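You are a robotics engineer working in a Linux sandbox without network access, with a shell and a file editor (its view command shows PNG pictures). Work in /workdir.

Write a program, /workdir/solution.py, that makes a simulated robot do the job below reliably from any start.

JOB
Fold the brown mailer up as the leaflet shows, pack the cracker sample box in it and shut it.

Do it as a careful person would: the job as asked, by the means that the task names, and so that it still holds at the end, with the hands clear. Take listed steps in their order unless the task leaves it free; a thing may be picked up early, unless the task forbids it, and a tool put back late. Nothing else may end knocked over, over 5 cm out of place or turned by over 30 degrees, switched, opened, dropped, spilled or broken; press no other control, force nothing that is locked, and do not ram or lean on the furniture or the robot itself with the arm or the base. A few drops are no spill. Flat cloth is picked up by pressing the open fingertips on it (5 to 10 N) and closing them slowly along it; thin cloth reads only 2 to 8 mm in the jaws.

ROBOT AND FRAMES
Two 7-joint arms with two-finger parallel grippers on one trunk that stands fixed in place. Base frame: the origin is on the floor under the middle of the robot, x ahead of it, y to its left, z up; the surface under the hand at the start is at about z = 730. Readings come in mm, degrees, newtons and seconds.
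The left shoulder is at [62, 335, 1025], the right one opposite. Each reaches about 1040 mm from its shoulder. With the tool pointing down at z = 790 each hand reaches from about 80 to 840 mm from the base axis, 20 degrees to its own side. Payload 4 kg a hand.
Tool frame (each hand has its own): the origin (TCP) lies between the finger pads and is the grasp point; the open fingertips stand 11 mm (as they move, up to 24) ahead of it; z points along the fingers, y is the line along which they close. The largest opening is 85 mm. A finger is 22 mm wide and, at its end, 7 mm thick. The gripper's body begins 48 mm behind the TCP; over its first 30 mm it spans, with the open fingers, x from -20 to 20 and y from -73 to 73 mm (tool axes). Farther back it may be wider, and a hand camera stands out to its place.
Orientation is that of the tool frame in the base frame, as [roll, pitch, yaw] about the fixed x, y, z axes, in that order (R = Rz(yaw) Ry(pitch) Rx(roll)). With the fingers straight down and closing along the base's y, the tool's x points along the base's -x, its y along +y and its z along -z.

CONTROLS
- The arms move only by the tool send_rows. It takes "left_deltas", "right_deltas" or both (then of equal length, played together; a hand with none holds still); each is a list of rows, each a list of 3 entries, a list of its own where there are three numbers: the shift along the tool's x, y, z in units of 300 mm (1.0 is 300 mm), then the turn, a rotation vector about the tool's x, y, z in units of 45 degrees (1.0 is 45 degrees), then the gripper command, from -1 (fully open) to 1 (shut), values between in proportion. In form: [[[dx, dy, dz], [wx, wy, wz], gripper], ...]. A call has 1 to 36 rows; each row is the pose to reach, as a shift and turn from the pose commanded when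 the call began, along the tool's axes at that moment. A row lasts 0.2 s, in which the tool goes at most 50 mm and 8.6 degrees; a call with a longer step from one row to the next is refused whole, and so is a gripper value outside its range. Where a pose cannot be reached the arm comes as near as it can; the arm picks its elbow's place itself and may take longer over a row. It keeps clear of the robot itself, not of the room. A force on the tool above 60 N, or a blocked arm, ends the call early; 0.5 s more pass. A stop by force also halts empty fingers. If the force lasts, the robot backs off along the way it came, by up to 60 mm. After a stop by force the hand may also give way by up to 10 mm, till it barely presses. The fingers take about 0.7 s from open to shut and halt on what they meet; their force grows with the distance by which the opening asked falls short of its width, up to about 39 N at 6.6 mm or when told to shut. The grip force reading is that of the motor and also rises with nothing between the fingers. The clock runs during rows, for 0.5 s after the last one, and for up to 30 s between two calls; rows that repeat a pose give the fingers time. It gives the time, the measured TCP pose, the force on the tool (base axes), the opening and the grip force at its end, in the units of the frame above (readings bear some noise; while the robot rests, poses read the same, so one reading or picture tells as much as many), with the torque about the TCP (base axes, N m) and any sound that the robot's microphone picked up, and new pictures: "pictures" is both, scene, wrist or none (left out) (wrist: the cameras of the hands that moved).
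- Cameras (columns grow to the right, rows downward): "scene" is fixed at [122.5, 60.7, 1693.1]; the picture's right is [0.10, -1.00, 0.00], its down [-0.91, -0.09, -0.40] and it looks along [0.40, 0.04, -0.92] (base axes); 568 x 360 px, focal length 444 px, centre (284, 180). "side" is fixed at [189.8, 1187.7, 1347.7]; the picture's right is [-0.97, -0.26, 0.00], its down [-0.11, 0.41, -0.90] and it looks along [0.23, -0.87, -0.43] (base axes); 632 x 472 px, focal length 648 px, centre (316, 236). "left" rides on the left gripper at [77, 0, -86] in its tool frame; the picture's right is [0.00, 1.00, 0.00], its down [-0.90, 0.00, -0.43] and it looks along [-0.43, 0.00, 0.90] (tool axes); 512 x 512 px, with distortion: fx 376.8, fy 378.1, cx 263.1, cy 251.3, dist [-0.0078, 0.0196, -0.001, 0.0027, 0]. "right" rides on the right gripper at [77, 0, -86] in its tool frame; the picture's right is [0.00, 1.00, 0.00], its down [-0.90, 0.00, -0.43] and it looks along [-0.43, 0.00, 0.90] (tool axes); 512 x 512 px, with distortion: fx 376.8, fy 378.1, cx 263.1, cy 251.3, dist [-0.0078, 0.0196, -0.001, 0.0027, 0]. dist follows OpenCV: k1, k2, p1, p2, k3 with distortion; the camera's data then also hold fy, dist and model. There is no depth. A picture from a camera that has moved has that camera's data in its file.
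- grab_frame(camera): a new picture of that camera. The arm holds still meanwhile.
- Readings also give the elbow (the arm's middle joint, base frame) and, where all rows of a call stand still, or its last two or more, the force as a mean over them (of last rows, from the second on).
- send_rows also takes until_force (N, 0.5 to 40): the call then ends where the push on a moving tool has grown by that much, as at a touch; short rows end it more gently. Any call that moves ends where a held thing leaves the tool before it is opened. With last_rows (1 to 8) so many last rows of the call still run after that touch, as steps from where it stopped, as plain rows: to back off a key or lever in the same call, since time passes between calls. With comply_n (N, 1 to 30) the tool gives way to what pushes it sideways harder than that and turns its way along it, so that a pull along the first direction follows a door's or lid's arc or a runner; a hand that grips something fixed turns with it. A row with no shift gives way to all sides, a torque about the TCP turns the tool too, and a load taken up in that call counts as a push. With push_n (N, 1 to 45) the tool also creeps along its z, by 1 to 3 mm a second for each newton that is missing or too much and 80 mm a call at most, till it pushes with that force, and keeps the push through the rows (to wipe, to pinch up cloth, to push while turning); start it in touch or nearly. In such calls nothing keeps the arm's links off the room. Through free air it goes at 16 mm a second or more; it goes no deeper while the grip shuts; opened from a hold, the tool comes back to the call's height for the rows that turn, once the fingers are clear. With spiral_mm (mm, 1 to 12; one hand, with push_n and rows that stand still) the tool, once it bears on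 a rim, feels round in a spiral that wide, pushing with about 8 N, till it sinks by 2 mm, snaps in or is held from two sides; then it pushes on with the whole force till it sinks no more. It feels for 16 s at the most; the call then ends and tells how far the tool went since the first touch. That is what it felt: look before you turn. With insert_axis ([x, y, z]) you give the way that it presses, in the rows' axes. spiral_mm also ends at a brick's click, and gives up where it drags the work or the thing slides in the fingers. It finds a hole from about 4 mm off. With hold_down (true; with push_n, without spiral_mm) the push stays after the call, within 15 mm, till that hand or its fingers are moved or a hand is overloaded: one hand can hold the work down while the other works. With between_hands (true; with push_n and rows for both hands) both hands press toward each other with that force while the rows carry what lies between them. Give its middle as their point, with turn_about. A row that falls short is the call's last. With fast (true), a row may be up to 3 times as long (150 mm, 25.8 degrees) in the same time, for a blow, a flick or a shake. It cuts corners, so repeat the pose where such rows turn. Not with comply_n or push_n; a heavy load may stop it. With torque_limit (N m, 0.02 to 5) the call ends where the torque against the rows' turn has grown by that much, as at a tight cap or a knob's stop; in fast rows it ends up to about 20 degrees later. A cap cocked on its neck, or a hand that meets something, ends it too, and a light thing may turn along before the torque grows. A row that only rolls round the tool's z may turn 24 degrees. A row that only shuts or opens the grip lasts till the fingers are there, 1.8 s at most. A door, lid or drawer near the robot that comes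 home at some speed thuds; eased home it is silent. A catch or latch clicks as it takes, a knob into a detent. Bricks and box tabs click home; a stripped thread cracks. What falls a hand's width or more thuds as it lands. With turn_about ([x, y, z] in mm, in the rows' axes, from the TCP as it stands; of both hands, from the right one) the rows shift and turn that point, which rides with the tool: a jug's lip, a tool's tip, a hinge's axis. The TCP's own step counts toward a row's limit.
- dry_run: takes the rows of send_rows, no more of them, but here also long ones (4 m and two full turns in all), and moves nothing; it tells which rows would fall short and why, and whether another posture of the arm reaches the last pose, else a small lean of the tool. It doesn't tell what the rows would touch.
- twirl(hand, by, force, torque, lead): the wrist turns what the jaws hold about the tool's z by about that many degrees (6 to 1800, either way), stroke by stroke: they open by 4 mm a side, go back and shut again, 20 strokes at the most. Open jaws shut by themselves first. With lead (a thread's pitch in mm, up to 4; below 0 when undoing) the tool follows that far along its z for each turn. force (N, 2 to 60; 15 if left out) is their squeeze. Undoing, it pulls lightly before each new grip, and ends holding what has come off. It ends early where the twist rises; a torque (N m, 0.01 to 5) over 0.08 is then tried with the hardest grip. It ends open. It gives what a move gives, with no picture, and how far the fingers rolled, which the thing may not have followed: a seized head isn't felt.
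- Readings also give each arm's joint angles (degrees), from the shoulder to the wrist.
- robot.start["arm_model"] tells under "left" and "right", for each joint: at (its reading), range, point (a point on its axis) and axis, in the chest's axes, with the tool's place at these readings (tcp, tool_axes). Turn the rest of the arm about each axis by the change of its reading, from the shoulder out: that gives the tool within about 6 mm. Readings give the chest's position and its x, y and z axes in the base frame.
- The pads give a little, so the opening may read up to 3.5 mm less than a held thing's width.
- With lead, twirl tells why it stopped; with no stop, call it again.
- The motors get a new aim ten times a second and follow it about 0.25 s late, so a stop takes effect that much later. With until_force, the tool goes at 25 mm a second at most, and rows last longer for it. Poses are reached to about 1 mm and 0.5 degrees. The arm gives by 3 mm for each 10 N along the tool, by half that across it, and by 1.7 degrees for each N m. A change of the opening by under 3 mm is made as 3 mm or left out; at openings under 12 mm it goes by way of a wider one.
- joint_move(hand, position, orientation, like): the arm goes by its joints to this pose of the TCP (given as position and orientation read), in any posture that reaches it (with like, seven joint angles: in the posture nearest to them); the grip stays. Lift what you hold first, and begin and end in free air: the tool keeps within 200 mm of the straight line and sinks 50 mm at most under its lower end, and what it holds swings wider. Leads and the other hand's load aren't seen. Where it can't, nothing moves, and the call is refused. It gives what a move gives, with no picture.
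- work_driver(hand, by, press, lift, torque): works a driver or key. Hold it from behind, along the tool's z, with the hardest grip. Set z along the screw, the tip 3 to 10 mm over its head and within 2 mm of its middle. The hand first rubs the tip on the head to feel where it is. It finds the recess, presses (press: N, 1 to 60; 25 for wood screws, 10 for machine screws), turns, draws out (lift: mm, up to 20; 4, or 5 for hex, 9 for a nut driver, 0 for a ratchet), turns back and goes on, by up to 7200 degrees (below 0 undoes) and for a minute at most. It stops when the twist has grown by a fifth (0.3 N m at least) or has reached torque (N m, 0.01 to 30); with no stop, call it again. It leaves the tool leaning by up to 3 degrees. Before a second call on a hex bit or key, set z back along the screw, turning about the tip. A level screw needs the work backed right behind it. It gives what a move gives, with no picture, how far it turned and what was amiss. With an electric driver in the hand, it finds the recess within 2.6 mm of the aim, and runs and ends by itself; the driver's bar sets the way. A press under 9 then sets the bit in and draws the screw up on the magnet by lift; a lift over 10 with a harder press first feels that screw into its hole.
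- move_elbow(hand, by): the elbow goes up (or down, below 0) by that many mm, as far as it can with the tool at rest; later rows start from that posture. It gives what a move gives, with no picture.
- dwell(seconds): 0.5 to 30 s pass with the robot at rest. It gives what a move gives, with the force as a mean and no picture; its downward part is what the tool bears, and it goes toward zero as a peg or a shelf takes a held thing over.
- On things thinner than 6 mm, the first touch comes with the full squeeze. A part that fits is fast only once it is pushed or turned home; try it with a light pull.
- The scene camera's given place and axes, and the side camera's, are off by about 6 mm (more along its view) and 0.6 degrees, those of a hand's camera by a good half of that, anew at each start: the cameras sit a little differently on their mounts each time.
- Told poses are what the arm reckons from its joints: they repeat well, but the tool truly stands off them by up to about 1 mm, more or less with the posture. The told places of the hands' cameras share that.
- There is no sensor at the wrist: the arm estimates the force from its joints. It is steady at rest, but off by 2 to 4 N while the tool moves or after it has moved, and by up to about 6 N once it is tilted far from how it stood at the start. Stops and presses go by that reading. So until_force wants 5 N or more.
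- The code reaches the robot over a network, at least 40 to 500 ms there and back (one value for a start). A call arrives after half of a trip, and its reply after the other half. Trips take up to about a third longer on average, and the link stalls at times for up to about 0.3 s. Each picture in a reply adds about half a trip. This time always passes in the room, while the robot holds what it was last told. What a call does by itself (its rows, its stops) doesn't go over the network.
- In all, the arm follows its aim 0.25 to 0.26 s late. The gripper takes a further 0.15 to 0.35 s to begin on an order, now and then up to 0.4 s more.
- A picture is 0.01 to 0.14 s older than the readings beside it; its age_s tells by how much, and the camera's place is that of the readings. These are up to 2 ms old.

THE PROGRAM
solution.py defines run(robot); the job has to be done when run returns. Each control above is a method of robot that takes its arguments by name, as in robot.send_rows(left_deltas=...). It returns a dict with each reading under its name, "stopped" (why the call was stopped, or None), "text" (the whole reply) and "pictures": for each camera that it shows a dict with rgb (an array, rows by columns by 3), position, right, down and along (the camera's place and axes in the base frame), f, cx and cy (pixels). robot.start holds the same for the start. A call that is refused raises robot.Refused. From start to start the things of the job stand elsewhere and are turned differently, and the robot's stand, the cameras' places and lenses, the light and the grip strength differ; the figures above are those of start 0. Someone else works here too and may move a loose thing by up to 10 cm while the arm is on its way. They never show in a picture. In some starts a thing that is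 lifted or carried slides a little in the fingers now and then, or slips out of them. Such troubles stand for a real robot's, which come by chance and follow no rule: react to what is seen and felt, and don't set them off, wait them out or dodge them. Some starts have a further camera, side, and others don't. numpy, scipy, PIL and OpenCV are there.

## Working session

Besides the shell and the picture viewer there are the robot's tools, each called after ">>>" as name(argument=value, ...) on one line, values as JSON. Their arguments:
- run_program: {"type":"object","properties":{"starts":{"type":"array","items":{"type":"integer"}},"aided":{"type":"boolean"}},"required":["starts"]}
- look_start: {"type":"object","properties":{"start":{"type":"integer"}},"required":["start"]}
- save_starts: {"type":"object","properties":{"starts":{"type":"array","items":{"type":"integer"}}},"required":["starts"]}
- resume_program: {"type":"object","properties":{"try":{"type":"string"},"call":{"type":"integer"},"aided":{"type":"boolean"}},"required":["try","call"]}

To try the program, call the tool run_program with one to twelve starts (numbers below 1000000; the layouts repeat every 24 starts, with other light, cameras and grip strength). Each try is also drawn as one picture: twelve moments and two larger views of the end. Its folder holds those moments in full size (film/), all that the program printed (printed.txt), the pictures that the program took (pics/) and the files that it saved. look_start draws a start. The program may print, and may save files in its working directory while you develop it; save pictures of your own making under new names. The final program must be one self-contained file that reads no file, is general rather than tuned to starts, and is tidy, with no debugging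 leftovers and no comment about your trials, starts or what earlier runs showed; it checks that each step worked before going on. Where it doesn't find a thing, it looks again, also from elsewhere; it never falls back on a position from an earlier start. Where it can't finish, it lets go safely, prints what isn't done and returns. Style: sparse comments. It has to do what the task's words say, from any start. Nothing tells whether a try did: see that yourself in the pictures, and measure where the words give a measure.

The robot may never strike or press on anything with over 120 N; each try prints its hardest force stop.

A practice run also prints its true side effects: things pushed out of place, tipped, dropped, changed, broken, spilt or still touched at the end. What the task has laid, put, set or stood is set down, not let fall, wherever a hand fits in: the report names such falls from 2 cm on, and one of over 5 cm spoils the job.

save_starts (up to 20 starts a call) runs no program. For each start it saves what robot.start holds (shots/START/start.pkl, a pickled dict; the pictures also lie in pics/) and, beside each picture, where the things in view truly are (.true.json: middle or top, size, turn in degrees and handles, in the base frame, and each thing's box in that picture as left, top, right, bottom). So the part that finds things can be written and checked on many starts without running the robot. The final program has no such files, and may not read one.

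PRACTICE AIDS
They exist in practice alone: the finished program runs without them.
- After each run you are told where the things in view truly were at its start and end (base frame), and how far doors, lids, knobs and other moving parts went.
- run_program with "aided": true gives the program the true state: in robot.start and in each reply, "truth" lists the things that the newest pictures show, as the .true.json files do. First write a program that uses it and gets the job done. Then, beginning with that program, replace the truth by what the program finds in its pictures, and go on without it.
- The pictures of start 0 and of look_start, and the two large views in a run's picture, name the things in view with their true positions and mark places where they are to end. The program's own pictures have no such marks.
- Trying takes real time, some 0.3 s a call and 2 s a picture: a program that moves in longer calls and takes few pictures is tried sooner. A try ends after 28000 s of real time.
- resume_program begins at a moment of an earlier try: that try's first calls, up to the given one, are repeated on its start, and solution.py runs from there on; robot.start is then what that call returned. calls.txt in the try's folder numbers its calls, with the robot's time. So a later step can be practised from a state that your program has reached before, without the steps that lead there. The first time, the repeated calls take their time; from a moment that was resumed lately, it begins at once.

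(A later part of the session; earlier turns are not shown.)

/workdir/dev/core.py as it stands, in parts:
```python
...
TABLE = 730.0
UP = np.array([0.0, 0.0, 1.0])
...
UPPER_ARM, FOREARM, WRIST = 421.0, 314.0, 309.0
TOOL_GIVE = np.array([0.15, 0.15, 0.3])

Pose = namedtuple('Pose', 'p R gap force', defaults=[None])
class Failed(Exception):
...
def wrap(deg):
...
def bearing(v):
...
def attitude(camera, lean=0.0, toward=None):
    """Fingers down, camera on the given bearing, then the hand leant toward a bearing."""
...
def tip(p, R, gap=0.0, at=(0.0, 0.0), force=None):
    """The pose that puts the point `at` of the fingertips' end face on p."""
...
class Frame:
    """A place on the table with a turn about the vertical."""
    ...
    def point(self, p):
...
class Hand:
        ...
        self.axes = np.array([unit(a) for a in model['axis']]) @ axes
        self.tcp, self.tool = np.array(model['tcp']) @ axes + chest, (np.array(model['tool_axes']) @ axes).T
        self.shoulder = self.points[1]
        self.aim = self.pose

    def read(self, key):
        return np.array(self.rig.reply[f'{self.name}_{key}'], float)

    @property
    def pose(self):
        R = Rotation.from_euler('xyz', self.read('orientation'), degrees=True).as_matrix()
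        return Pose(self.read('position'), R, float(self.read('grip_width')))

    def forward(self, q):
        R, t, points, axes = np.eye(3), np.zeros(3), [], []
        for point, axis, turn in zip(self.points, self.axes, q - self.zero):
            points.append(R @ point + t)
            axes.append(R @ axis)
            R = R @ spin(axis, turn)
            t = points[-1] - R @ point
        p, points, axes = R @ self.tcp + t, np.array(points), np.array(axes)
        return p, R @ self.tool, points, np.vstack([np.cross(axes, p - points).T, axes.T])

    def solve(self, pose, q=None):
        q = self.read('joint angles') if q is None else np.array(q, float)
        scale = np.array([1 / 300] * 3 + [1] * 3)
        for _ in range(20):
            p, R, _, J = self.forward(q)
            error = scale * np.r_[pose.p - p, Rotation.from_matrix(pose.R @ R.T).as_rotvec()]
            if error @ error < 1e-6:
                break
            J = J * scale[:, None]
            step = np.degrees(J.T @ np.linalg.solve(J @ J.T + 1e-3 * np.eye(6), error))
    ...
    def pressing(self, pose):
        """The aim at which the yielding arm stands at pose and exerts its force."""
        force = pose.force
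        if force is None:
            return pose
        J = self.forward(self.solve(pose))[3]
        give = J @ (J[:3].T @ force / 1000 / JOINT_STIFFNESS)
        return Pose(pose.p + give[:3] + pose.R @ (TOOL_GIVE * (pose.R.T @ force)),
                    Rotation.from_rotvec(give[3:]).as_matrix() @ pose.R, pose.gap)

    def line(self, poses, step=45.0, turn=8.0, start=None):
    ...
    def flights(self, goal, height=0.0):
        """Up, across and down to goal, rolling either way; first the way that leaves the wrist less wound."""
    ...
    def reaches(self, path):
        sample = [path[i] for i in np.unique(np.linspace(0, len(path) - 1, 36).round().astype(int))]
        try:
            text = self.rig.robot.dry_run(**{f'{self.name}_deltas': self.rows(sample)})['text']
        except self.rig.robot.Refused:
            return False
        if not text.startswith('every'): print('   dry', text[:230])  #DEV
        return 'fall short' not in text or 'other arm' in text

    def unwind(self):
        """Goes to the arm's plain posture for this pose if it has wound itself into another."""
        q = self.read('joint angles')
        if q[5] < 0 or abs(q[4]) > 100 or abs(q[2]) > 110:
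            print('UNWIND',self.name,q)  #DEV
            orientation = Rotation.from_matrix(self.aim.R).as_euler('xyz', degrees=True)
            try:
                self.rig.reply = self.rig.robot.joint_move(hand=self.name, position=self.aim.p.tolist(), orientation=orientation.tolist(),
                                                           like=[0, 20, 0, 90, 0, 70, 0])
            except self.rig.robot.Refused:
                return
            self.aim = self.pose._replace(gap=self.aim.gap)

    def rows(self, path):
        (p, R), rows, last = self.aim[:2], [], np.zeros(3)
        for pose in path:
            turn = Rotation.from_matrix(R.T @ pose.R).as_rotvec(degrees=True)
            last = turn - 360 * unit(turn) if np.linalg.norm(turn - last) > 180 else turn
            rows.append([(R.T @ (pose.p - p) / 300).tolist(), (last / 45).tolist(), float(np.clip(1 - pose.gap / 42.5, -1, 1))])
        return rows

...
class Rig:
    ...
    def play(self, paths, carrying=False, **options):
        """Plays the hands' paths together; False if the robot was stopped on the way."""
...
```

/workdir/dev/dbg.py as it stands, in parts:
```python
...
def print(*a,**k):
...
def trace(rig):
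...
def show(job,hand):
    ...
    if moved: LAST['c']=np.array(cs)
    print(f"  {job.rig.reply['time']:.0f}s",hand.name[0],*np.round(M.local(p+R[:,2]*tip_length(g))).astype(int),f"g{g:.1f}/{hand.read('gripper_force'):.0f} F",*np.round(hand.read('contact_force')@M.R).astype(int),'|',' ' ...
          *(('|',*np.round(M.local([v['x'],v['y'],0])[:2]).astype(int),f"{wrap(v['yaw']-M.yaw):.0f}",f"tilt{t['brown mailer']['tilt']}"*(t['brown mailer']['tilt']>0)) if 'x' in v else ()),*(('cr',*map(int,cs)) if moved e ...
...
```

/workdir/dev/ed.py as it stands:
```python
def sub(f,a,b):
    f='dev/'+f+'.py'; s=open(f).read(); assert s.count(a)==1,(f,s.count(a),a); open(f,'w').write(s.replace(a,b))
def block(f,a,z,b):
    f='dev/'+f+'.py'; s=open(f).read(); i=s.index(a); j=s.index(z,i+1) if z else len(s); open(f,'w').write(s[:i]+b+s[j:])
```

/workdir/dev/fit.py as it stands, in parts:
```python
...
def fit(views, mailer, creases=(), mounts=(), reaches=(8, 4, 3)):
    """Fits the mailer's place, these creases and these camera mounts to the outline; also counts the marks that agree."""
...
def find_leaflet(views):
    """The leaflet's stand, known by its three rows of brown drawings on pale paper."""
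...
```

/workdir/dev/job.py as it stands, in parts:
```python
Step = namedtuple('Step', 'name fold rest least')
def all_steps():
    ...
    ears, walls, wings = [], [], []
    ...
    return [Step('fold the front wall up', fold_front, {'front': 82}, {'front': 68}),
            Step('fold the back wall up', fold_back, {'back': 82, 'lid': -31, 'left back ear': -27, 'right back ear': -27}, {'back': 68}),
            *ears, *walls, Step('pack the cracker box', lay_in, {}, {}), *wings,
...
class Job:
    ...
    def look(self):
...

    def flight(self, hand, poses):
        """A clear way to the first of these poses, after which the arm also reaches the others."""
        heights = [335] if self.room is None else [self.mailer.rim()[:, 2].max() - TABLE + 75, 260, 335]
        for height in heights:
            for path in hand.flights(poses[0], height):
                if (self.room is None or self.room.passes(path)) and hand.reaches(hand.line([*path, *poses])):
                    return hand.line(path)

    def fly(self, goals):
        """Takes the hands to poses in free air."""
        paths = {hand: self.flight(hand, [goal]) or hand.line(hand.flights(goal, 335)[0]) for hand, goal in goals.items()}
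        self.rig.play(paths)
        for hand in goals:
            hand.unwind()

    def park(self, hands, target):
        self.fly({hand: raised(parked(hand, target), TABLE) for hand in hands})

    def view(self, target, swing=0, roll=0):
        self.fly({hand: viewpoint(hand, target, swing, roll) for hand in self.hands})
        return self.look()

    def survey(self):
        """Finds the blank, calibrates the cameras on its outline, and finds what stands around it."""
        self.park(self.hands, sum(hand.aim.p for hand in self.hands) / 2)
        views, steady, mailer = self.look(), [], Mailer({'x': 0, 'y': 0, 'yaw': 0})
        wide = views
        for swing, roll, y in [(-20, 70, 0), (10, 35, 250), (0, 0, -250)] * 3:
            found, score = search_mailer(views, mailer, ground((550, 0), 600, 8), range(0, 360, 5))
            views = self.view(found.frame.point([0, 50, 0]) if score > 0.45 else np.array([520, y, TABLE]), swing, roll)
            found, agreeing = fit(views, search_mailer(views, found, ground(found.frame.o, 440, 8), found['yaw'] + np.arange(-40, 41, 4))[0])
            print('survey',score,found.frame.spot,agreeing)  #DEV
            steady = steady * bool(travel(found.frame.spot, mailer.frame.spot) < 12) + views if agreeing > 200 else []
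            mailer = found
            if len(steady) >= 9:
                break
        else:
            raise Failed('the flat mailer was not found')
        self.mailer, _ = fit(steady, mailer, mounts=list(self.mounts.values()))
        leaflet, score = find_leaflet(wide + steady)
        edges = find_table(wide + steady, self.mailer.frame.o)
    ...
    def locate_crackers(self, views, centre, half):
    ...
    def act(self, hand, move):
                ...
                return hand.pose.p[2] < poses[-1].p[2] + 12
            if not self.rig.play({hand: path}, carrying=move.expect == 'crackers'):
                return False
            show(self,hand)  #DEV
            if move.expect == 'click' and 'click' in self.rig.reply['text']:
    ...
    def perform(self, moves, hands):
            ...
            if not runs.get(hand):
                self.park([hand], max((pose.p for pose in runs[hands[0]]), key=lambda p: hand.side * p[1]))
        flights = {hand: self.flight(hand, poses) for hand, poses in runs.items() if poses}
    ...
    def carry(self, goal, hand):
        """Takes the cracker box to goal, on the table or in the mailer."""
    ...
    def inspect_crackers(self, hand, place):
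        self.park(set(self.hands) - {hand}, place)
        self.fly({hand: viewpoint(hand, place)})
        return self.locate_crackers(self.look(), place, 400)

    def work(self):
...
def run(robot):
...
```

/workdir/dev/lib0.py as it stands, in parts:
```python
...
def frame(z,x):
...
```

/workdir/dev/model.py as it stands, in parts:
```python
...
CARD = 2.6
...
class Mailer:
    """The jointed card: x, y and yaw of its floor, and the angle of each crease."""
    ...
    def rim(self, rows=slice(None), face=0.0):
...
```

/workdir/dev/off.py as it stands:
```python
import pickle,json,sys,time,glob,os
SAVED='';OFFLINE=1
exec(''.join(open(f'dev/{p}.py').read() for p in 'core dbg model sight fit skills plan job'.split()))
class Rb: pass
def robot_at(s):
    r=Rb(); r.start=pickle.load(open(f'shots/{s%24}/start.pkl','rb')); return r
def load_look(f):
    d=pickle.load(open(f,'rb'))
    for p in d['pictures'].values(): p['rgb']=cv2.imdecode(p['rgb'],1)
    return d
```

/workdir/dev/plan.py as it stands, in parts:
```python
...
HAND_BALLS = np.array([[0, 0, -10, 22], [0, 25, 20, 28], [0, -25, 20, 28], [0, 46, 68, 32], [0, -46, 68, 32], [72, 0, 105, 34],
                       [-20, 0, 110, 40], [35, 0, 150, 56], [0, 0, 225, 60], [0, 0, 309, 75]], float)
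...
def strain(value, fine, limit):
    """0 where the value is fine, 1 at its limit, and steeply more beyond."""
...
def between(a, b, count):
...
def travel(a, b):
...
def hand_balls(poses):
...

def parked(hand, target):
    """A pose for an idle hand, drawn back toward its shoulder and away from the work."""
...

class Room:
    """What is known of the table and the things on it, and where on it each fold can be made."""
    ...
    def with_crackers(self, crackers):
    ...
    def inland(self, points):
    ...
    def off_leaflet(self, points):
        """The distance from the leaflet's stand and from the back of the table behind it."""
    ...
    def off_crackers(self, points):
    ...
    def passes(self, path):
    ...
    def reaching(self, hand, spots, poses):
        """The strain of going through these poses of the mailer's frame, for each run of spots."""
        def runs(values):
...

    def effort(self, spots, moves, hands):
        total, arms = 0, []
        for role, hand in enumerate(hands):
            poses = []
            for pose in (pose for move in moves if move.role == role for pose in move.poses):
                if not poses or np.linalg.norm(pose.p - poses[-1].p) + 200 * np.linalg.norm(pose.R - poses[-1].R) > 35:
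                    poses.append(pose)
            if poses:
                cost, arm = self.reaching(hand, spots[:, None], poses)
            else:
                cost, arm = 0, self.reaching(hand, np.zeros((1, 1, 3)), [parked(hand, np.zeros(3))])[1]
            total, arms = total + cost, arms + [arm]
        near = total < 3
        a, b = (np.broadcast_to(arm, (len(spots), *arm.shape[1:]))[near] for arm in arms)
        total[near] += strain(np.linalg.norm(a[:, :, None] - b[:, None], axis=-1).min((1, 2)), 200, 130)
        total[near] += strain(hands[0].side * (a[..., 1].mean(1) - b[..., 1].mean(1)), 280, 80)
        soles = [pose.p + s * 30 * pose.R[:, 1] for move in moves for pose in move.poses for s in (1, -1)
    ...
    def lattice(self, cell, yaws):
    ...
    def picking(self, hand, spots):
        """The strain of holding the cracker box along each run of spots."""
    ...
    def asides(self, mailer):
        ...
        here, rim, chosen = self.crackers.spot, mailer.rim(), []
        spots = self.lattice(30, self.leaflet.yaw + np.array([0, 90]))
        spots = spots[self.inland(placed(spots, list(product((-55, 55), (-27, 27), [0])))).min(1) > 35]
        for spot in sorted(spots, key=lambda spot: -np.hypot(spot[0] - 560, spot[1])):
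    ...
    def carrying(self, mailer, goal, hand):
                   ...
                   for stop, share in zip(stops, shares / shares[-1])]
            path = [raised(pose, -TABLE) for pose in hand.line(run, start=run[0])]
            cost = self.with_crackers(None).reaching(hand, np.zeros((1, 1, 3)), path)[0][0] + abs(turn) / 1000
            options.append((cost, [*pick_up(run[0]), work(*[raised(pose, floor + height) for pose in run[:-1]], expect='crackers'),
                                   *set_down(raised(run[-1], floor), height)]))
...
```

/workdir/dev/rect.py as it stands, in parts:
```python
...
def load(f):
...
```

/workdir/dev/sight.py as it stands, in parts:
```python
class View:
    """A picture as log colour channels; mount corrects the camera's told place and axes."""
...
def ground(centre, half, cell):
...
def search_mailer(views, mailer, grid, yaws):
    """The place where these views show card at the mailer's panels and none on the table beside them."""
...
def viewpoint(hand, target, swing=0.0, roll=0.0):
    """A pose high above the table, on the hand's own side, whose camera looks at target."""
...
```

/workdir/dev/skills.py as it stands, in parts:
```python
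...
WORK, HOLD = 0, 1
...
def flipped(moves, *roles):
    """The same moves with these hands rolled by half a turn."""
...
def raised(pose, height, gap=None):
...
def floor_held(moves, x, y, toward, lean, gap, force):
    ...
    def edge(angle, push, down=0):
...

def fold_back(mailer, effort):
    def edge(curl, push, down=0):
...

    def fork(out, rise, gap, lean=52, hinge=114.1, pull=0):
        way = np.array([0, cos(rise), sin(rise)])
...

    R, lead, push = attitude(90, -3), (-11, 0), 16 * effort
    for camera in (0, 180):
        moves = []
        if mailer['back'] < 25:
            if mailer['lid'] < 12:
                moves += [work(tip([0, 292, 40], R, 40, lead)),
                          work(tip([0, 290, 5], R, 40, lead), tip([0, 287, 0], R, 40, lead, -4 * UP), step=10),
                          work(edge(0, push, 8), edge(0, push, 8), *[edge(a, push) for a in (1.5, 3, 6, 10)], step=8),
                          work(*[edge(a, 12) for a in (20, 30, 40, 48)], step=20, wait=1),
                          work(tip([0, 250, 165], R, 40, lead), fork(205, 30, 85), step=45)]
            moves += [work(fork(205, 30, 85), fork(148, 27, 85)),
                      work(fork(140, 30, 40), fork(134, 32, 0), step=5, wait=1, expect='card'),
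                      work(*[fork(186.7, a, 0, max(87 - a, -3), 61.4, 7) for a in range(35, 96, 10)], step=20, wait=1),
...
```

```bash
cd /workdir; cut -c1-150 runs/048_start10/log.txt | grep -v "^CHECK " | head -48; echo; awk '/CHECKPOINT 7/{p=1} p' runs/048_start2/log.txt | cut -c1-230 | head -30
```

```text
survey 0.7163048147041107 [ 485.4  228.1 -124.2] 467
survey 0.7382066753548635 [ 487.4  227.4 -124.2] 579
survey 0.788605810890735 [ 487.4  226.7 -124.2] 549
  crackers [454.6 -39.7 146. ] 0.35 err [-2.4  2.3 -1. ] 0
SURVEY 26s [ 484.6  227.3 -124.4] true-model 1.0 1.2 0.4 
CHECKPOINT 0 26.3 [array([  4,  15,  34,  90, -23,  76, -55]), array([  59,   24,   40,   81,  -25,   69, -106])]
PLAN fold the front wall up try 0 strain 0.22 [ 610.   270.  -124.4] left 1
  39s l 0 15 65 g85.3/0 F -1 -1 0 |  | 1 1 0  cr 457 -42 744 147 0
  41s l 0 15 6 g85.3/0 F -1 1 0 |  | 1 1 0 
  43s l 0 15 3 g85.5/0 F -1 -1 11 |  | 1 1 0 
  46s l -103 93 3 g86.7/3 F 2 -4 11 |  | -82 71 0 
   >> stopped in row 3 (left hand): the held thing left the tool; the commanded pose is now the measured one
  48s l -106 95 3 g85.3/0 F 0 0 2 |  | -85 73 0 
  50s l -106 94 65 g85.3/0 F -1 0 -2 |  | -85 72 0 
MEASURE 57s [ 610.   270.  -124.4] true-model 20.8 -7.1 0.0 
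PLAN fold the front wall up try 0 strain 0.15 [ 592.4  256.8 -124.3] left 0
  64s r -8 40 83 g29.9/0 F 3 -3 -1 |  | 0 0 0 
  66s r -7 40 20 g29.9/0 F 5 -1 -2 |  | 0 0 0 
   >> stopped in row 8 (right hand): the arm was blocked; the commanded pose is now the measured one
ABORT at [2] None
MEASURE 79s [ 592.4  256.8 -124.3] true-model -0.2 -0.1 -0.1 
PLAN fold the front wall up try 1 strain 0.15 [ 592.4  257.  -124.4] left 0
  86s r -8 40 82 g29.9/0 F 3 0 -3 |  | 0 0 0 
  88s r -8 41 19 g29.9/0 F 5 -2 -3 |  | 0 0 0 
   >> stopped in row 8 (right hand): the arm was blocked; the commanded pose is now the measured one
ABORT at [2] None
MEASURE 99s [ 592.4  257.  -124.4] true-model -0.5 0.4 0.3 
PLAN fold the front wall up try 2 strain 0.15 [ 593.   257.2 -124.1] left 0
  107s r -8 40 81 g30.4/0 F 2 -1 -1 |  | 0 0 0 
  108s r -9 40 20 g30.4/0 F 4 -2 -1 |  | 0 0 0 
   >> stopped in row 9 (right hand): the arm was blocked; the commanded pose is now the measured one
ABORT at [2] None
MEASURE 121s [ 593.   257.2 -124.1] true-model -1.4 -0.5 -0.1 
PLAN fold the front wall up try 3 strain 0.14 [ 593.4  258.6 -124.2] left 0
  129s r -9 40 81 g30.4/0 F 4 -3 -1 |  | 0 0 0 
  130s r -8 40 18 g30.4/0 F 3 -2 -1 |  | 0 0 0 
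   >> stopped in row 9 (right hand): the arm was blocked; the commanded pose is now the measured one
ABORT at [2] None
MEASURE 142s [ 593.4  258.6 -124.2] true-model -1.1 0.5 -0.1 
Stopped: could not fold the front wall up. Not done: fold the front wall up, fold the back wall up, turn the right ears in, turn the left ears in, rol

CHECKPOINT 7 525.2 [array([ 50,  21,  71,  94, -36,  74, -61]), array([  89,  -39,   52,  118,   27,   81, -160])]
PLAN bend the right wing in try 0 strain 0.07 [ 578.   55. -100.] right 0
   dry right hand would fall short: row 21, 22, 23 (row 21: joint 1 at its end (1 is at the shoulder); short by 13.0 mm and 14.0 degrees; another posture of the arm reaches the last pose)
   dry right hand would fall short: row 8, 9, 10, 11, 12, 13, 14, 15, 16, 17, 18, 19, 20, 21, 22, 23, 24, 25, 26, 27, 28, 29, 30, 31, 32, 33, 34, 35, 36 (row 8: joint 6, 7 at its end (1 is at the shoulder); short by 33.0 mm and 15
   dry right hand would fall short: row 21, 22, 23 (row 21: joint 1 at its end (1 is at the shoulder); short by 13.0 mm and 14.0 degrees; another posture of the arm reaches the last pose)
   dry right hand would fall short: row 8, 9, 10, 11, 12, 13, 14, 15, 16, 17, 18, 19, 20, 21, 22, 23, 24, 25, 26, 27, 28, 29, 30, 31, 32, 33, 34, 35, 36 (row 8: joint 6, 7 at its end (1 is at the shoulder); short by 31.0 mm and 14
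   dry right hand would fall short: row 21, 22, 23 (row 21: joint 1 at its end (1 is at the shoulder); short by 6.0 mm and 6.0 degrees; another posture of the arm reaches the last pose)
   dry right hand would fall short: row 8, 9, 10, 11, 12, 13, 14, 15, 16, 17, 18, 19, 20, 21, 22, 23, 24, 25, 26, 27, 28, 29, 30, 31, 32, 33, 34, 35, 36 (row 8: joint 6, 7 at its end (1 is at the shoulder); short by 26.0 mm and 12
OUT OF REACH
PLAN bend the right wing in try 0 strain 0.17 [490. 120. -90.] right 1
CHECK 538s [ 578.   55. -100.] true-model -0.3 0.4 -0.2 F=90 B=89 L=-28 lfe=90 lbe=90 lo=90 lt=79 li=100 rfe=90 rbe=90 ro=90 rt=85 ri=94
  540s l 0 -62 80 g32.0/0 F 0 0 0 |  | 0 0 -0 
  541s l 0 -62 20 g32.0/0 F 2 -1 0 |  | 0 0 -0 
  543s l 0 -62 17 g2.8/31 F 2 0 0 |  | -1 -1 0 
  546s l -38 -159 17 g2.8/31 F 1 0 0 |  | -50 -99 10  cr 488 121 747 -89 0
  548s l -38 -158 18 g32.0/0 F 1 1 -1 |  | -50 -99 10 
  549s l -38 -159 80 g32.0/0 F 1 1 -3 |  | -50 -99 10 
MEASURE 558s [490. 120. -90.] true-model -1.0 -1.0 0.0 L=-28 lfe=90 lo=90 lt=79 li=100 rfe=90 rbe=90 ro=90 rt=85 ri=94
PLAN bend the right wing in try 0 strain 0.02 [489. 121. -90.] right 0
   dry right hand would fall short: row 20, 21, 22, 23 (row 20: joint 1 at its end (1 is at the shoulder); short by 15.0 mm and 17.0 degrees; another posture of the arm reaches the last pose)
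   dry right hand would fall short: row 6, 7, 8, 9, 10, 11, 12, 13, 14, 15, 16, 17, 18, 19, 20, 21, 22, 23, 24, 25, 26, 27 (row 6: joint 1, 7 at its end (1 is at the shoulder); short by 11.0 mm and 16.0 degrees; another posture of
   dry right hand would fall short: row 20, 21, 22, 23 (row 20: joint 1 at its end (1 is at the shoulder); short by 15.0 mm and 17.0 degrees; another posture of the arm reaches the last pose)
   dry right hand would fall short: row 6, 7, 8, 9, 10, 11, 12, 13, 14, 15, 16, 17, 18, 19, 20, 21, 22, 23, 24, 25, 26, 27 (row 6: joint 1, 7 at its end (1 is at the shoulder); short by 11.0 mm and 16.0 degrees; another posture of
   dry right hand would fall short: row 20, 21, 22, 23 (row 20: joint 1 at its end (1 is at the shoulder); short by 8.0 mm and 9.0 degrees; another posture of the arm reaches the last pose)
   dry right hand would fall short: row 6, 7, 8, 9, 10, 11, 12, 13, 14, 15, 16, 17, 18, 19, 20, 21, 22, 23, 24, 25, 26, 27 (row 6: joint 1, 7 at its end (1 is at the shoulder); short by 7.0 mm and 11.0 degrees; another posture of 
OUT OF REACH
PLAN bend the right wing in try 0 strain 0.22 [490.  90. -90.] right 1
CHECK 572s [489. 121. -90.] true-model 0.0 0.2 0.0 F=90 B=89 L=-28 lfe=90 lbe=90 lo=90 lt=79 li=100 rfe=90 rbe=90 ro=90 rt=85 ri=94
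  573s l -1 -62 80 g32.4/0 F 2 0 1 |  | 0 0 0 
  575s l 0 -61 20 g32.4/0 F 0 1 2 |  | 0 0 0 
```

```bash
cd /workdir; python3 - <<'E'
exec(open('dev/ed.py').read())
block('plan','def parked','class Room','')
block('plan','    def effort(','        soles = ','''    def effort(self, spots, moves, hands):
        total, arms = 0, []
        for role, hand in enumerate(hands):
            poses = []
            for pose in (pose for move in moves if move.role == role for pose in move.poses):
                if not poses or np.linalg.norm(pose.p - poses[-1].p) + 200 * np.linalg.norm(pose.R - poses[-1].R) > 35:
                    poses.append(pose)
            if poses:
                cost, arm = self.reaching(hand, spots[:, None], poses)
                total, arms = total + cost, arms + [arm]
        if len(arms) == 2:
            near = total < 3
            a, b = (arm[near] for arm in arms)
            total[near] += strain(np.linalg.norm(a[:, :, None] - b[:, None], axis=-1).min((1, 2)), 200, 130)
            total[near] += strain(hands[0].side * (a[..., 1].mean(1) - b[..., 1].mean(1)), 280, 80)
''')
sub('plan','''    def effort(''','''    def posing(self, hand, poses):
        """The strain of going through these poses of the base frame."""
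        return self.with_crackers(None).reaching(hand, np.zeros((1, 1, 3)), [raised(pose, -TABLE) for pose in poses])[0][0]

    def hovering(self, hand, pose):
        """The strain of waiting at this pose: well off the leaflet and the wall, and with the elbow not right above the shoulder."""
        balls = hand_balls([pose])[0]
        return (self.posing(hand, [pose]) + strain((self.off_leaflet(balls) - HAND_BALLS[:, 3]).min(), 160, 40)
                + strain(np.linalg.norm(balls[-1] - hand.shoulder - UPPER_ARM * UP), 400, 270))

    def lookout(self, hand, target):
        poses = [viewpoint(hand, target, *turn) for turn in ((0, 0), (-20, 0), (20, 0), (-20, -15), (10, 35), (40, 25), (-20, 70))]
        return poses[np.argmin([self.hovering(hand, pose) + 0.03 * k for k, pose in enumerate(poses)])]

    def refuge(self, hand, points):
        """A pose in which this hand leaves the other room to work at these points."""
        limit = max(hand.side * point[1] for point in points)
        poses = [tip([x, hand.side * (limit + aside), TABLE + 300], attitude(hand.side * 90, 5), 85)
                 for x in (260, 320, 390, 460) for aside in (340, 290, 240, 190)]
        return min(poses, key=lambda pose: self.hovering(hand, pose) + strain(hand.side * pose.p[1] - limit, 330, 170))

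    def effort(''')
sub('plan','''            path = [raised(pose, -TABLE) for pose in hand.line(run, start=run[0])]
            cost = self.with_crackers(None).reaching(hand, np.zeros((1, 1, 3)), path)[0][0] + abs(turn) / 1000
''','''            cost = self.posing(hand, hand.line(run, start=run[0])) + abs(turn) / 1000
''')
block('core','    def unwind','    def rows','''    @property
    def wound(self):
        q = self.read('joint angles')
        return min(q[1], q[5]) < 0 or np.abs(q[[0, 2, 4]]).max() > 80

    def unwind(self):
        """Takes the arm to its plain posture for the present pose."""
        print('UNWIND',self.name,self.read('joint angles').astype(int))  #DEV
        orientation = Rotation.from_matrix(self.aim.R).as_euler('xyz', degrees=True).tolist()
        try:
            self.rig.reply = self.rig.robot.joint_move(hand=self.name, position=self.aim.p.tolist(), orientation=orientation, like=PLAIN_POSTURE)
        except self.rig.robot.Refused:
            return
        print('    to',self.read('joint angles').astype(int)); trace(self.rig)  #DEV
        self.aim = self.pose._replace(gap=self.aim.gap)

''')
sub('core','TOOL_GIVE = ','PLAIN_POSTURE = [0, 25, -10, 90, 0, 70, 0]\nTOOL_GIVE = ')
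sub('core',"print('   dry', text[:230])","print('   dry',re.sub(r', [\\d, ]*, |\\(1 is at the shoulder\\)','..',text)[:150])")
block('job','    def flight(','        self.mailer, _ = fit(','''    def flight(self, hand, poses):
        """A clear way to the first of these poses, after which the arm also reaches the others."""
        for unwound in False, True:
            if unwound:
                hand.unwind()
            for height in self.mailer.rim()[:, 2].max() - TABLE + 75, 335:
                for path in hand.flights(poses[0], height):
                    if self.room.passes(path) and hand.reaches(hand.line([*path, *poses])):
                        return hand.line(path)
            if hand.aim.p[2] < TABLE + 280:
                return None

    def fly(self, goals):
        """Takes the hands to poses in free air."""
        self.rig.play({hand: self.flight(hand, [goal]) or hand.line(hand.flights(goal, 335)[0]) for hand, goal in goals.items()})
        for hand in goals:
            if hand.wound:
                hand.unwind()

    def view(self, target):
        self.fly({hand: self.room.lookout(hand, target) for hand in self.hands})
        return self.look()

    def survey(self):
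        """Finds the blank, calibrates the cameras on its outline, and finds what stands around it."""
        wide = views = [View(name, picture, np.zeros(6)) for name, picture in self.rig.reply['pictures'].items()]
        self.room = Room(self.hands, np.zeros((0, 4)), find_leaflet(wide)[0], None)
        self.mailer = mailer = Mailer({'x': 0, 'y': 0, 'yaw': 0})
        steady = []
        for swing, roll, y in [(-20, 70, 0), (10, 35, 200), (0, 0, -150)] * 3:
            found, score = search_mailer(views, mailer, ground((550, 0), 600, 8), range(0, 360, 5))
            target = found.frame.point([0, 50, 0]) if score > 0.35 else np.array([520, y, TABLE])
            poses = {hand: viewpoint(hand, target, swing, roll) for hand in self.hands}
            self.fly({hand: pose if self.room.hovering(hand, pose) < 0.7 else self.room.lookout(hand, target) for hand, pose in poses.items()})
            views = self.look()
            found, agreeing = fit(views, search_mailer(views, found, ground(target, 480, 8), range(0, 360, 5))[0])
            print('survey',score,found.frame.spot,agreeing)  #DEV
            steady = steady * bool(travel(found.frame.spot, mailer.frame.spot) < 12) + views if agreeing > 200 else []
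            mailer = found
            if len(steady) >= 9:
                break
        else:
            raise Failed('the flat mailer was not found')
''')
sub('job',"self.park([hand], max((pose.p for pose in runs[hands[0]]), key=lambda p: hand.side * p[1]))","self.fly({hand: self.room.refuge(hand, [hands[0].aim.p, *(pose.p for pose in runs[hands[0]])])})")
sub('job','''        self.park(set(self.hands) - {hand}, place)
        self.fly({hand: viewpoint(hand, place)})
        return self.locate_crackers(self.look(), place, 400)
''','''        other, = set(self.hands) - {hand}
        self.fly({hand: self.room.lookout(hand, place), other: self.room.refuge(other, [place, self.mailer.frame.o])})
        return self.locate_crackers(self.look(), place, 400)
''')
sub('dbg','''f"g{g:.1f}/''','''f"d{np.linalg.norm(hand.aim.p-p):.0f} g{g:.1f}/''')
sub('job','''            if not self.rig.play({hand: path}, carrying=move.expect == 'crackers'):
''','''            if not self.rig.play({hand: path}, carrying=move.expect == 'crackers'):
                print('    wanted give',np.linalg.norm(poses[-1].p-move.poses[-1].p),len(path)); show(self,hand)  #DEV
''')
E
grep -v "^CHECK \|^MEASURE\|dry" runs/048_start2/log.txt | awk '/CHECKPOINT 7/{exit} /^PLAN/{p=($NF==0)} p' | cut -c1-120 | awk '/CHECKPOINT [35]/{s=1} /CHECKPOINT [46]/{s=0} !s'
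```

```text
PLAN fold the front wall up try 0 strain 0.12 [521.4 216.8 -46.7] right 0
  64s l 0 32 83 g29.6/0 F 2 -3 -1 |  | 0 0 0 
  65s l 0 32 20 g29.6/0 F 1 -1 1 |  | 0 0 0 
  67s l 0 32 10 g30.8/3 F 1 -2 37 |  | 0 0 0 
  73s r 0 -136 12 g40.0/0 F 0 -1 -1 |  | 0 0 0 
  74s r 0 -133 -1 g40.0/0 F 1 0 2 |  | 0 0 0 
  76s r 1 -122 -1 g40.0/0 F 0 -17 5 |  | 0 3 0 
  80s r 0 -95 46 g40.4/2 F 0 -13 11 | F=62 | 0 3 0 
  82s r -1 -133 6 g40.0/0 F 1 -1 -2 | F=29 | 0 3 0 
  90s r 0 -32 16 g40.4/2 F 0 -4 12 | F=151 lfe=-44 rfe=-44 | 0 3 0 
  93s r 0 -115 69 g40.0/0 F 0 0 -2 | F=85 lfe=-20 rfe=-20 | 0 3 0 
  95s l -1 32 82 g29.6/0 F 1 -2 -2 |  | 0 2 0 
CHECKPOINT 1 101.8 [array([-37,  17, -20,  87,  -8,  71, -68]), array([  33,   27,   -9,   71,    0,   66, -130])]
PLAN fold the back wall up try 0 strain 0.02 [580. 121.   0.] left 0
  134s r 0 -15 77 g85.2/0 F 1 0 -1 |  | 0 0 -0 
  135s r 0 -15 15 g85.2/0 F 0 0 -2 |  | 0 0 -0 
  137s r 0 -14 4 g85.6/1 F -1 -1 25 |  | 0 0 -0 
  140s l -1 303 41 g39.6/0 F 0 0 0 |  | 0 0 -0 
  142s l -1 299 1 g40.0/0 F -1 2 5 |  | 0 0 -0 
  145s l -2 286 38 g40.0/0 F 0 9 -1 | B=4 L=7 | 0 -2 -0 
  148s l -2 202 153 g39.6/0 F 1 2 1 | B=7 L=53 T=5 | 0 -2 -0 
  152s l -1 292 104 g84.8/0 F 2 -1 -2 | B=-0 L=20 T=1 | 0 -2 -0 
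  154s l -1 246 68 g84.8/0 F 3 1 -4 |  | 0 -2 -0 
  157s l -1 230 74 g2.8/31 F 2 4 -1 | L=31 T=7 | 0 -2 -0 
  161s l 0 46 191 g3.2/31 F -2 3 -8 | B=77 L=24 T=-8 | 0 -2 -0 tilt1
  164s l 0 160 162 g2.8/30 F 3 0 -2 | B=40 T=-4 | 1 -2 -0 
  165s l 0 162 163 g50.0/0 F 1 -1 -2 | B=35 T=-1 | 1 -2 -0 
  168s l -1 261 169 g0.0/26 F 1 -2 -1 |  | 1 -2 -0 
  171s l -1 139 22 g0.0/26 F 1 -1 -3 | B=40 | 1 -2 -0 
  181s l 0 34 18 g0.0/26 F 1 10 26 | B=149 L=-59 lbe=-36 rbe=-36 | 1 -2 -0 
  185s l 0 268 54 g0.0/27 F 2 -1 -2 | B=81 L=-27 lbe=-14 rbe=-14 | 1 -2 -0 
  187s r -1 -15 78 g85.2/0 F 2 1 -2 |  | 0 -2 -0 
CHECKPOINT 2 192.8 [array([-32,  16, -29,  90,  -5,  64, -81]), array([  25,   21,   -6,   80,   -2,   61, -118])]
PLAN turn the right ears in try 0 strain 0.02 [ 519.  270. -110.] right 0
  231s l -10 0 80 g29.6/0 F 1 -1 -1 |  | 0 0 0 
  232s l -10 -1 17 g29.6/0 F 1 0 -1 |  | 0 0 0 
  234s l -11 0 7 g30.8/2 F 1 -1 22 |  | 0 0 0 
  242s r 128 -112 19 g0.0/29 F 2 1 -3 |  | 0 0 0 
  248s r 71 -36 21 g0.0/29 F 1 1 -1 | F=78 rfe=152 | 0 0 0 
  251s r 185 -20 20 g0.0/28 F -1 -1 -2 | rfe=86 | 0 0 0 
  253s r 128 112 19 g0.0/29 F 2 1 -2 |  | 0 0 0 
  259s r 71 35 19 g0.0/29 F 3 0 -1 | rbe=143 | 0 0 0 
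  261s r 186 20 21 g0.0/29 F 0 1 -2 | rbe=80 | 0 0 0 
  262s r 185 19 74 g0.0/29 F -1 -1 -1 |  | 0 0 0 
  264s l -10 0 80 g29.6/0 F 0 0 -1 |  | 0 0 0 
CHECKPOINT 4 317.1 [array([-46,  20, -30,  85,  -4,  72, -69]), array([  32,   30,  -14,   67,    5,   68, -134])]
PLAN roll the right wall over and lock it try 0 strain 0.01 [ 518.  270. -110.] right 0
  323s l 10 0 80 g30.0/0 F 2 -1 -3 |  | 0 0 0 
  324s l 10 0 16 g30.0/0 F 1 1 -1 |  | 0 0 0 
  326s l 9 0 7 g31.2/5 F 0 -1 32 |  | 0 0 0 
  331s r 201 -1 42 g45.2/0 F 1 -2 -1 |  | 0 0 0 
  333s r 196 0 1 g45.6/1 F 2 -2 3 |  | 0 0 0 
  337s r 151 -1 50 g46.4/5 F 7 1 7 | rt=7 ri=62 | -2 0 0 
  340s r 226 36 15 g0.0/27 F 1 0 -2 | rt=2 ri=30 | -2 0 0 
  344s r 130 35 80 g0.0/27 F 5 0 -2 | ro=37 rt=12 ri=60 | -4 1 1 
  346s r 105 35 52 g44.4/2 F 3 0 -1 | ro=55 rt=10 ri=95 | -4 1 1 
  348s r 85 35 49 g44.8/2 F 6 1 -1 | B=76 rbe=87 ro=81 ri=89 | -4 1 1 
  349s r 84 34 48 g44.8/2 F 3 0 -2 | ri=97 | -4 1 1 
  351s r 82 32 47 g38.8/0 F 3 2 2 | rfe=88 ro=86 ri=106 | -4 1 1 
  352s r 80 31 45 g33.6/3 F -2 2 5 | rbe=89 ro=89 rt=7 ri=119 | -4 1 1 
  354s r 82 31 41 g28.4/15 F -3 2 9 | rt=14 ri=123 | -4 1 1 
  355s r 84 31 41 g24.4/28 F -5 2 17 | B=78 rt=22 | -4 1 1 
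  357s r 87 31 37 g20.4/28 F -7 4 14 | F=80 rt=36 ri=119 | -4 1 1 
  361s r 91 30 22 g10.4/8 F -2 1 13 | F=82 B=82 rt=56 ri=122 | -4 1 1 
  363s r 92 30 19 g9.6/6 F -2 2 19 | rt=60 ri=119 | -4 1 1 
  365s r 92 30 19 g9.6/6 F -2 2 23 | rt=64 ri=116 | -4 1 1 
  367s r 92 29 18 g9.6/7 F -1 3 27 | rt=69 ri=111 | -4 1 1 
  368s r 92 29 16 g9.6/6 F -2 2 28 | rt=79 ri=102 | -4 1 1 
   >> heard: click, click
  370s r 92 29 15 g9.6/7 F -3 3 31 | F=86 B=86 rt=86 ri=94 | -4 1 1 
  372s r 93 29 17 g9.6/8 F -6 1 0 |  | -4 1 0 
  374s r 93 28 18 g30.0/0 F 1 -1 0 |  | -4 1 0 
  375s r 96 31 88 g30.0/0 F 2 0 -2 |  | -4 1 0 
   >> stopped in row 3 (left hand): the held thing left the tool; the commanded pose is now the measured one
  378s l 10 0 79 g30.0/0 F 2 2 -3 |  | -3 0 0 
CHECKPOINT 6 479.9 [array([ 50,  24,  70,  92, -39,  72, -62]), array([ 148,  -44,   86,   89,   50,   75, -148])]
PLAN pack the cracker box try 0 strain 0.00 [ 578.   55. -100.] left 0
  crackers [ 546.4 -108.   -25. ] 0.40 err [ 0.4 -0.  -1. ] 0
  497s l 166 -3 85 g85.2/0 F 2 0 1 |  | 0 0 0 
  498s l 166 -2 15 g85.2/0 F 1 2 1 |  | 0 0 0 
  501s l 166 -3 6 g54.4/17 F 2 1 -1 |  | 0 0 0 
  502s l 166 -2 74 g54.4/17 F 2 0 -2 |  | 0 0 0  cr 547 -108 812 -24 0
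  505s l 0 -1 75 g54.4/17 F 1 0 0 |  | 0 0 -0  cr 577 55 813 -99 0
  510s l 0 0 11 g64.4/0 F 2 0 0 |  | 0 0 -0  cr 577 55 747 -99 0
  511s l 0 0 81 g64.4/0 F 0 1 0 |  | 0 0 -0 
  crackers [ 580.   55. -101.] 0.36 err [ 3.  0. -2.] 0
```

```bash
cd /workdir; python3 - <<'E'
exec(open('dev/ed.py').read())
sub('core','''        return Pose(pose.p + give[:3] + pose.R @ (TOOL_GIVE * (pose.R.T @ force)),
                    Rotation.from_rotvec(give[3:]).as_matrix() @ pose.R, pose.gap)
''','''        give[:3] += pose.R @ (TOOL_GIVE * (pose.R.T @ force))
        give /= max(1, np.linalg.norm(give[:3]) / MOST_GIVE)
        return Pose(pose.p + give[:3], Rotation.from_rotvec(give[3:]).as_matrix() @ pose.R, pose.gap)
''')
sub('core','TOOL_GIVE = np.array([0.15, 0.15, 0.3])','TOOL_GIVE, MOST_GIVE = np.array([0.15, 0.15, 0.3]), 38.0')
E
cat > dev/t11.py <<'E'
exec(open('dev/off.py').read()); LAY=pickle.load(open('dev/layouts.pkl','rb'))
rig=Rig(robot_at(10)); M=Mailer(dict(x=592,y=257,yaw=-124)); p=M.frame.carry(tip([0,40,CARD],attitude(0,45),30,(11,0),-40*UP)); MOST_GIVE=99
print(rig.right.pressing(p).p-p.p,np.linalg.norm(rig.right.pressing(p).p-p.p))
rig=Rig(robot_at(8)); F,E,m,c=LAY[8]; F=Frame(*F); E=np.array([e for e in E if -110<wrap(bearing(e)-F.yaw)<20]); room=Room((rig.left,rig.right),E,F,Frame(*c)); M=Mailer(dict(zip(('x','y','yaw'),m))|dict(front=82))
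print([room.picking(h,room.crackers.spot[None,None]) for h in room.hands],E)
for x in range(250,800,60):
    print(x,*[f'{min(room.picking(h,between(room.crackers.spot,np.array([x,y,-17.]),10)[None])[0] for h in room.hands):4.1f}/{room.with_crackers(Frame(x,y,F.yaw)).off_crackers(M.rim()).min():<4.0f}' if room.inland(np.array([x,y,TABLE]))>62 and room.off_leaflet(np.array([x,y,TABLE]))>80 else '    -    ' for y in range(-450,500,90)])
E
python3 dev/t11.py; python3 dev/mk.py
```

```text
[ -7.9 -11.4 -39.2] 41.52953139774921
[array([2.9]), array([0.])] [[  -0.5    0.9    0.  -206.3]
 [  -0.9   -0.5    0.   -75.2]]
250     -         -         -         -         -         -         -         -         -         -         -    
310     -         -         -      0.2/-12      -         -         -         -         -         -         -    
370     -      0.1/49    0.0/-4    0.0/-25      -         -         -         -         -         -         -    
430     -      0.0/61    0.0/-9    0.0/-27   0.0/-27      -         -         -         -         -         -    
490     -      0.0/51    0.0/-10   0.0/-27   0.0/-12      -         -         -         -         -         -    
550     -      0.0/6     0.0/-24   0.0/-27   0.0/-1    0.0/-14      -         -         -         -         -    
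610     -         -      0.0/-25   0.0/-17   0.0/-27   0.0/-26      -         -         -         -         -    
670     -         -      0.0/-27   0.0/12    0.0/-26   0.3/-27      -         -         -         -         -    
730     -         -         -      0.2/-24   0.6/-25   1.9/-25   2.9/-20      -         -         -         -    
790     -         -         -      1.8/-26   3.1/-23   5.9/23    3.1/23       -         -         -         -    
```

```bash
cd /workdir; python3 - <<'E'
exec(open('dev/ed.py').read())
sub('plan',"spots = self.lattice(30, self.leaflet","spots = self.with_crackers(None).lattice(20, self.leaflet")
sub('plan',"[0])))).min(1) > 35]","[0])))).min(1) > 25]")
sub('skills','def fold_back(mailer, effort):','def lift_lid(mailer, effort):')
sub('skills','''    def fork(out, rise, gap, lean=52''','''    R, lead, push = attitude(90, -3), (-11, 0), 16 * effort
    moves = [work(tip([0, 292, 40], R, 40, lead)),
             work(tip([0, 290, 5], R, 40, lead), tip([0, 287, 0], R, 40, lead, -4 * UP), step=10),
             work(edge(0, push, 8), edge(0, push, 8), *[edge(a, push) for a in (1.5, 3, 6, 10)], step=8),
             work(*[edge(a, 12) for a in (20, 30, 40, 48)], step=20, wait=1),
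             work(tip([0, 250, 175], R, 40, lead), step=45)]
    for roles in ((), (WORK,), (HOLD,)):
        yield flipped(floor_held(moves, 0, -25, -90, 15, 85, 32 * effort), *roles)


def fold_back(mailer, effort):
    def fork(out, rise, gap, lean=52''')
block('skills','''    R, lead, push = attitude(90, -3), (-11, 0), 16 * effort
    for camera''','''            moves += [work(fork(205, 30, 85), fork(148''','''    for camera in (0, 180):
        moves = []
        if mailer['back'] < 25:
''')
sub('job','''            Step('fold the back wall up\'''','''            Step('lift the lid off the table', lift_lid, {'lid': 20}, {'lid': 12}),
            Step('fold the back wall up\'''')
E
sed -i 's/11-len/12-len/g' dev/dbg.py; sed -i "s/i==6/i==7/g; s/i<6/i<7/; s/FBees/FlBees/; s/'N',11/'N',12/" dev/t7.py
N=3 python3 dev/t7.py 0 1 2 3 4 5 6 7 8 9 10 11 > v/1.txt & N=3 python3 dev/t7.py 12 13 14 15 16 17 18 19 20 21 22 23 > v/2.txt; wait; cat v/1.txt v/2.txt | sed 's/\[[0-9., -]*\] //'; python3 dev/mk.py
```

```text
0 Fr0.0 >1[490 150 10]ll0.2 Bl0.0 1s
1 Fl0.1 >1[580 150 0]ll0.2 Bl0.0 1s
2 >1[520 240 -44]Fr0.2 ll0.1 >1[580 120 0]Bl0.2 1s
3 >1[400 300 6]Fr0.2 ll0.0 Bl0.1 0s
4 >1[550 150 103]Fl0.5 >1[580 90 0]ll0.2 Bl0.0 1s
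5 Fl0.1 >1[610 -30 170]lr0.2 >1[580 -90 150]Br0.3 1s
6 C12[ 387 -169 165][ 510 -190 176]r >1[340 30 -97]Fl1.0 >1[430 -30 -10]ll0.3 Bl0.0 6s
7 Fr0.1 >1[ 640 30 -180]lr0.2 >1[520 -90 -20]Bl0.3 1s
8 Fl0.2 lr0.2 >1[ 490 -150 -20]Bl0.4 1s
9 >1[670 -60 -56]Fr0.3 >1[ 610 30 -170]lr0.2 >1[550 -90 -10]Bl0.4 2s
10 >1[ 610 270 -124]Fl0.2 >1[580 120 0]ll0.2 Bl0.0 1s
11 >1[580 210 -70]Fr0.4 >1[520 210 -40]ll0.3 >1[580 180 0]Bl0.3 2s
12 Fl0.1 >1[580 120 -30]ll0.4 >1[580 120 0]Bl0.3 2s
13 >1[670 -60 -47]Fr0.3 >2[ 640 30 -180]lr0.2 >1[520 -90 -20]Bl0.4 2s
14 Fl0.2 >1[580 150 -20]ll0.2 >1[580 120 0]Bl0.2 2s
15 Fl0.1 >1[550 30 -30]ll0.2 >1[550 0 -10]Bl0.2 2s
16 Fr0.1 ll0.2 >1[550 120 0]Bl0.2 1s
17 >1[ 460 450 -132]Fl0.2 >1[460 240 10]ll0.2 Bl0.0 1s
18 Fl0.0 lr0.3 >1[550 30 -10]Bl0.2 1s
19 Fl0.1 >1[580 60 -10]ll0.2 Bl0.1 1s
20 Fr0.2 >1[ 610 -60 -180]lr0.2 >1[640 -30 160]Br0.4 2s
21 Fl0.3 >1[580 90 -30]ll0.3 >1[610 60 0]Bl0.2 2s
22 Fl0.2 >1[580 0 -10]ll0.2 Bl0.0 1s
23 >1[ 640 210 -123]Fl0.2 >1[550 120 -30]ll0.2 >1[610 120 0]Bl0.2 2s
```

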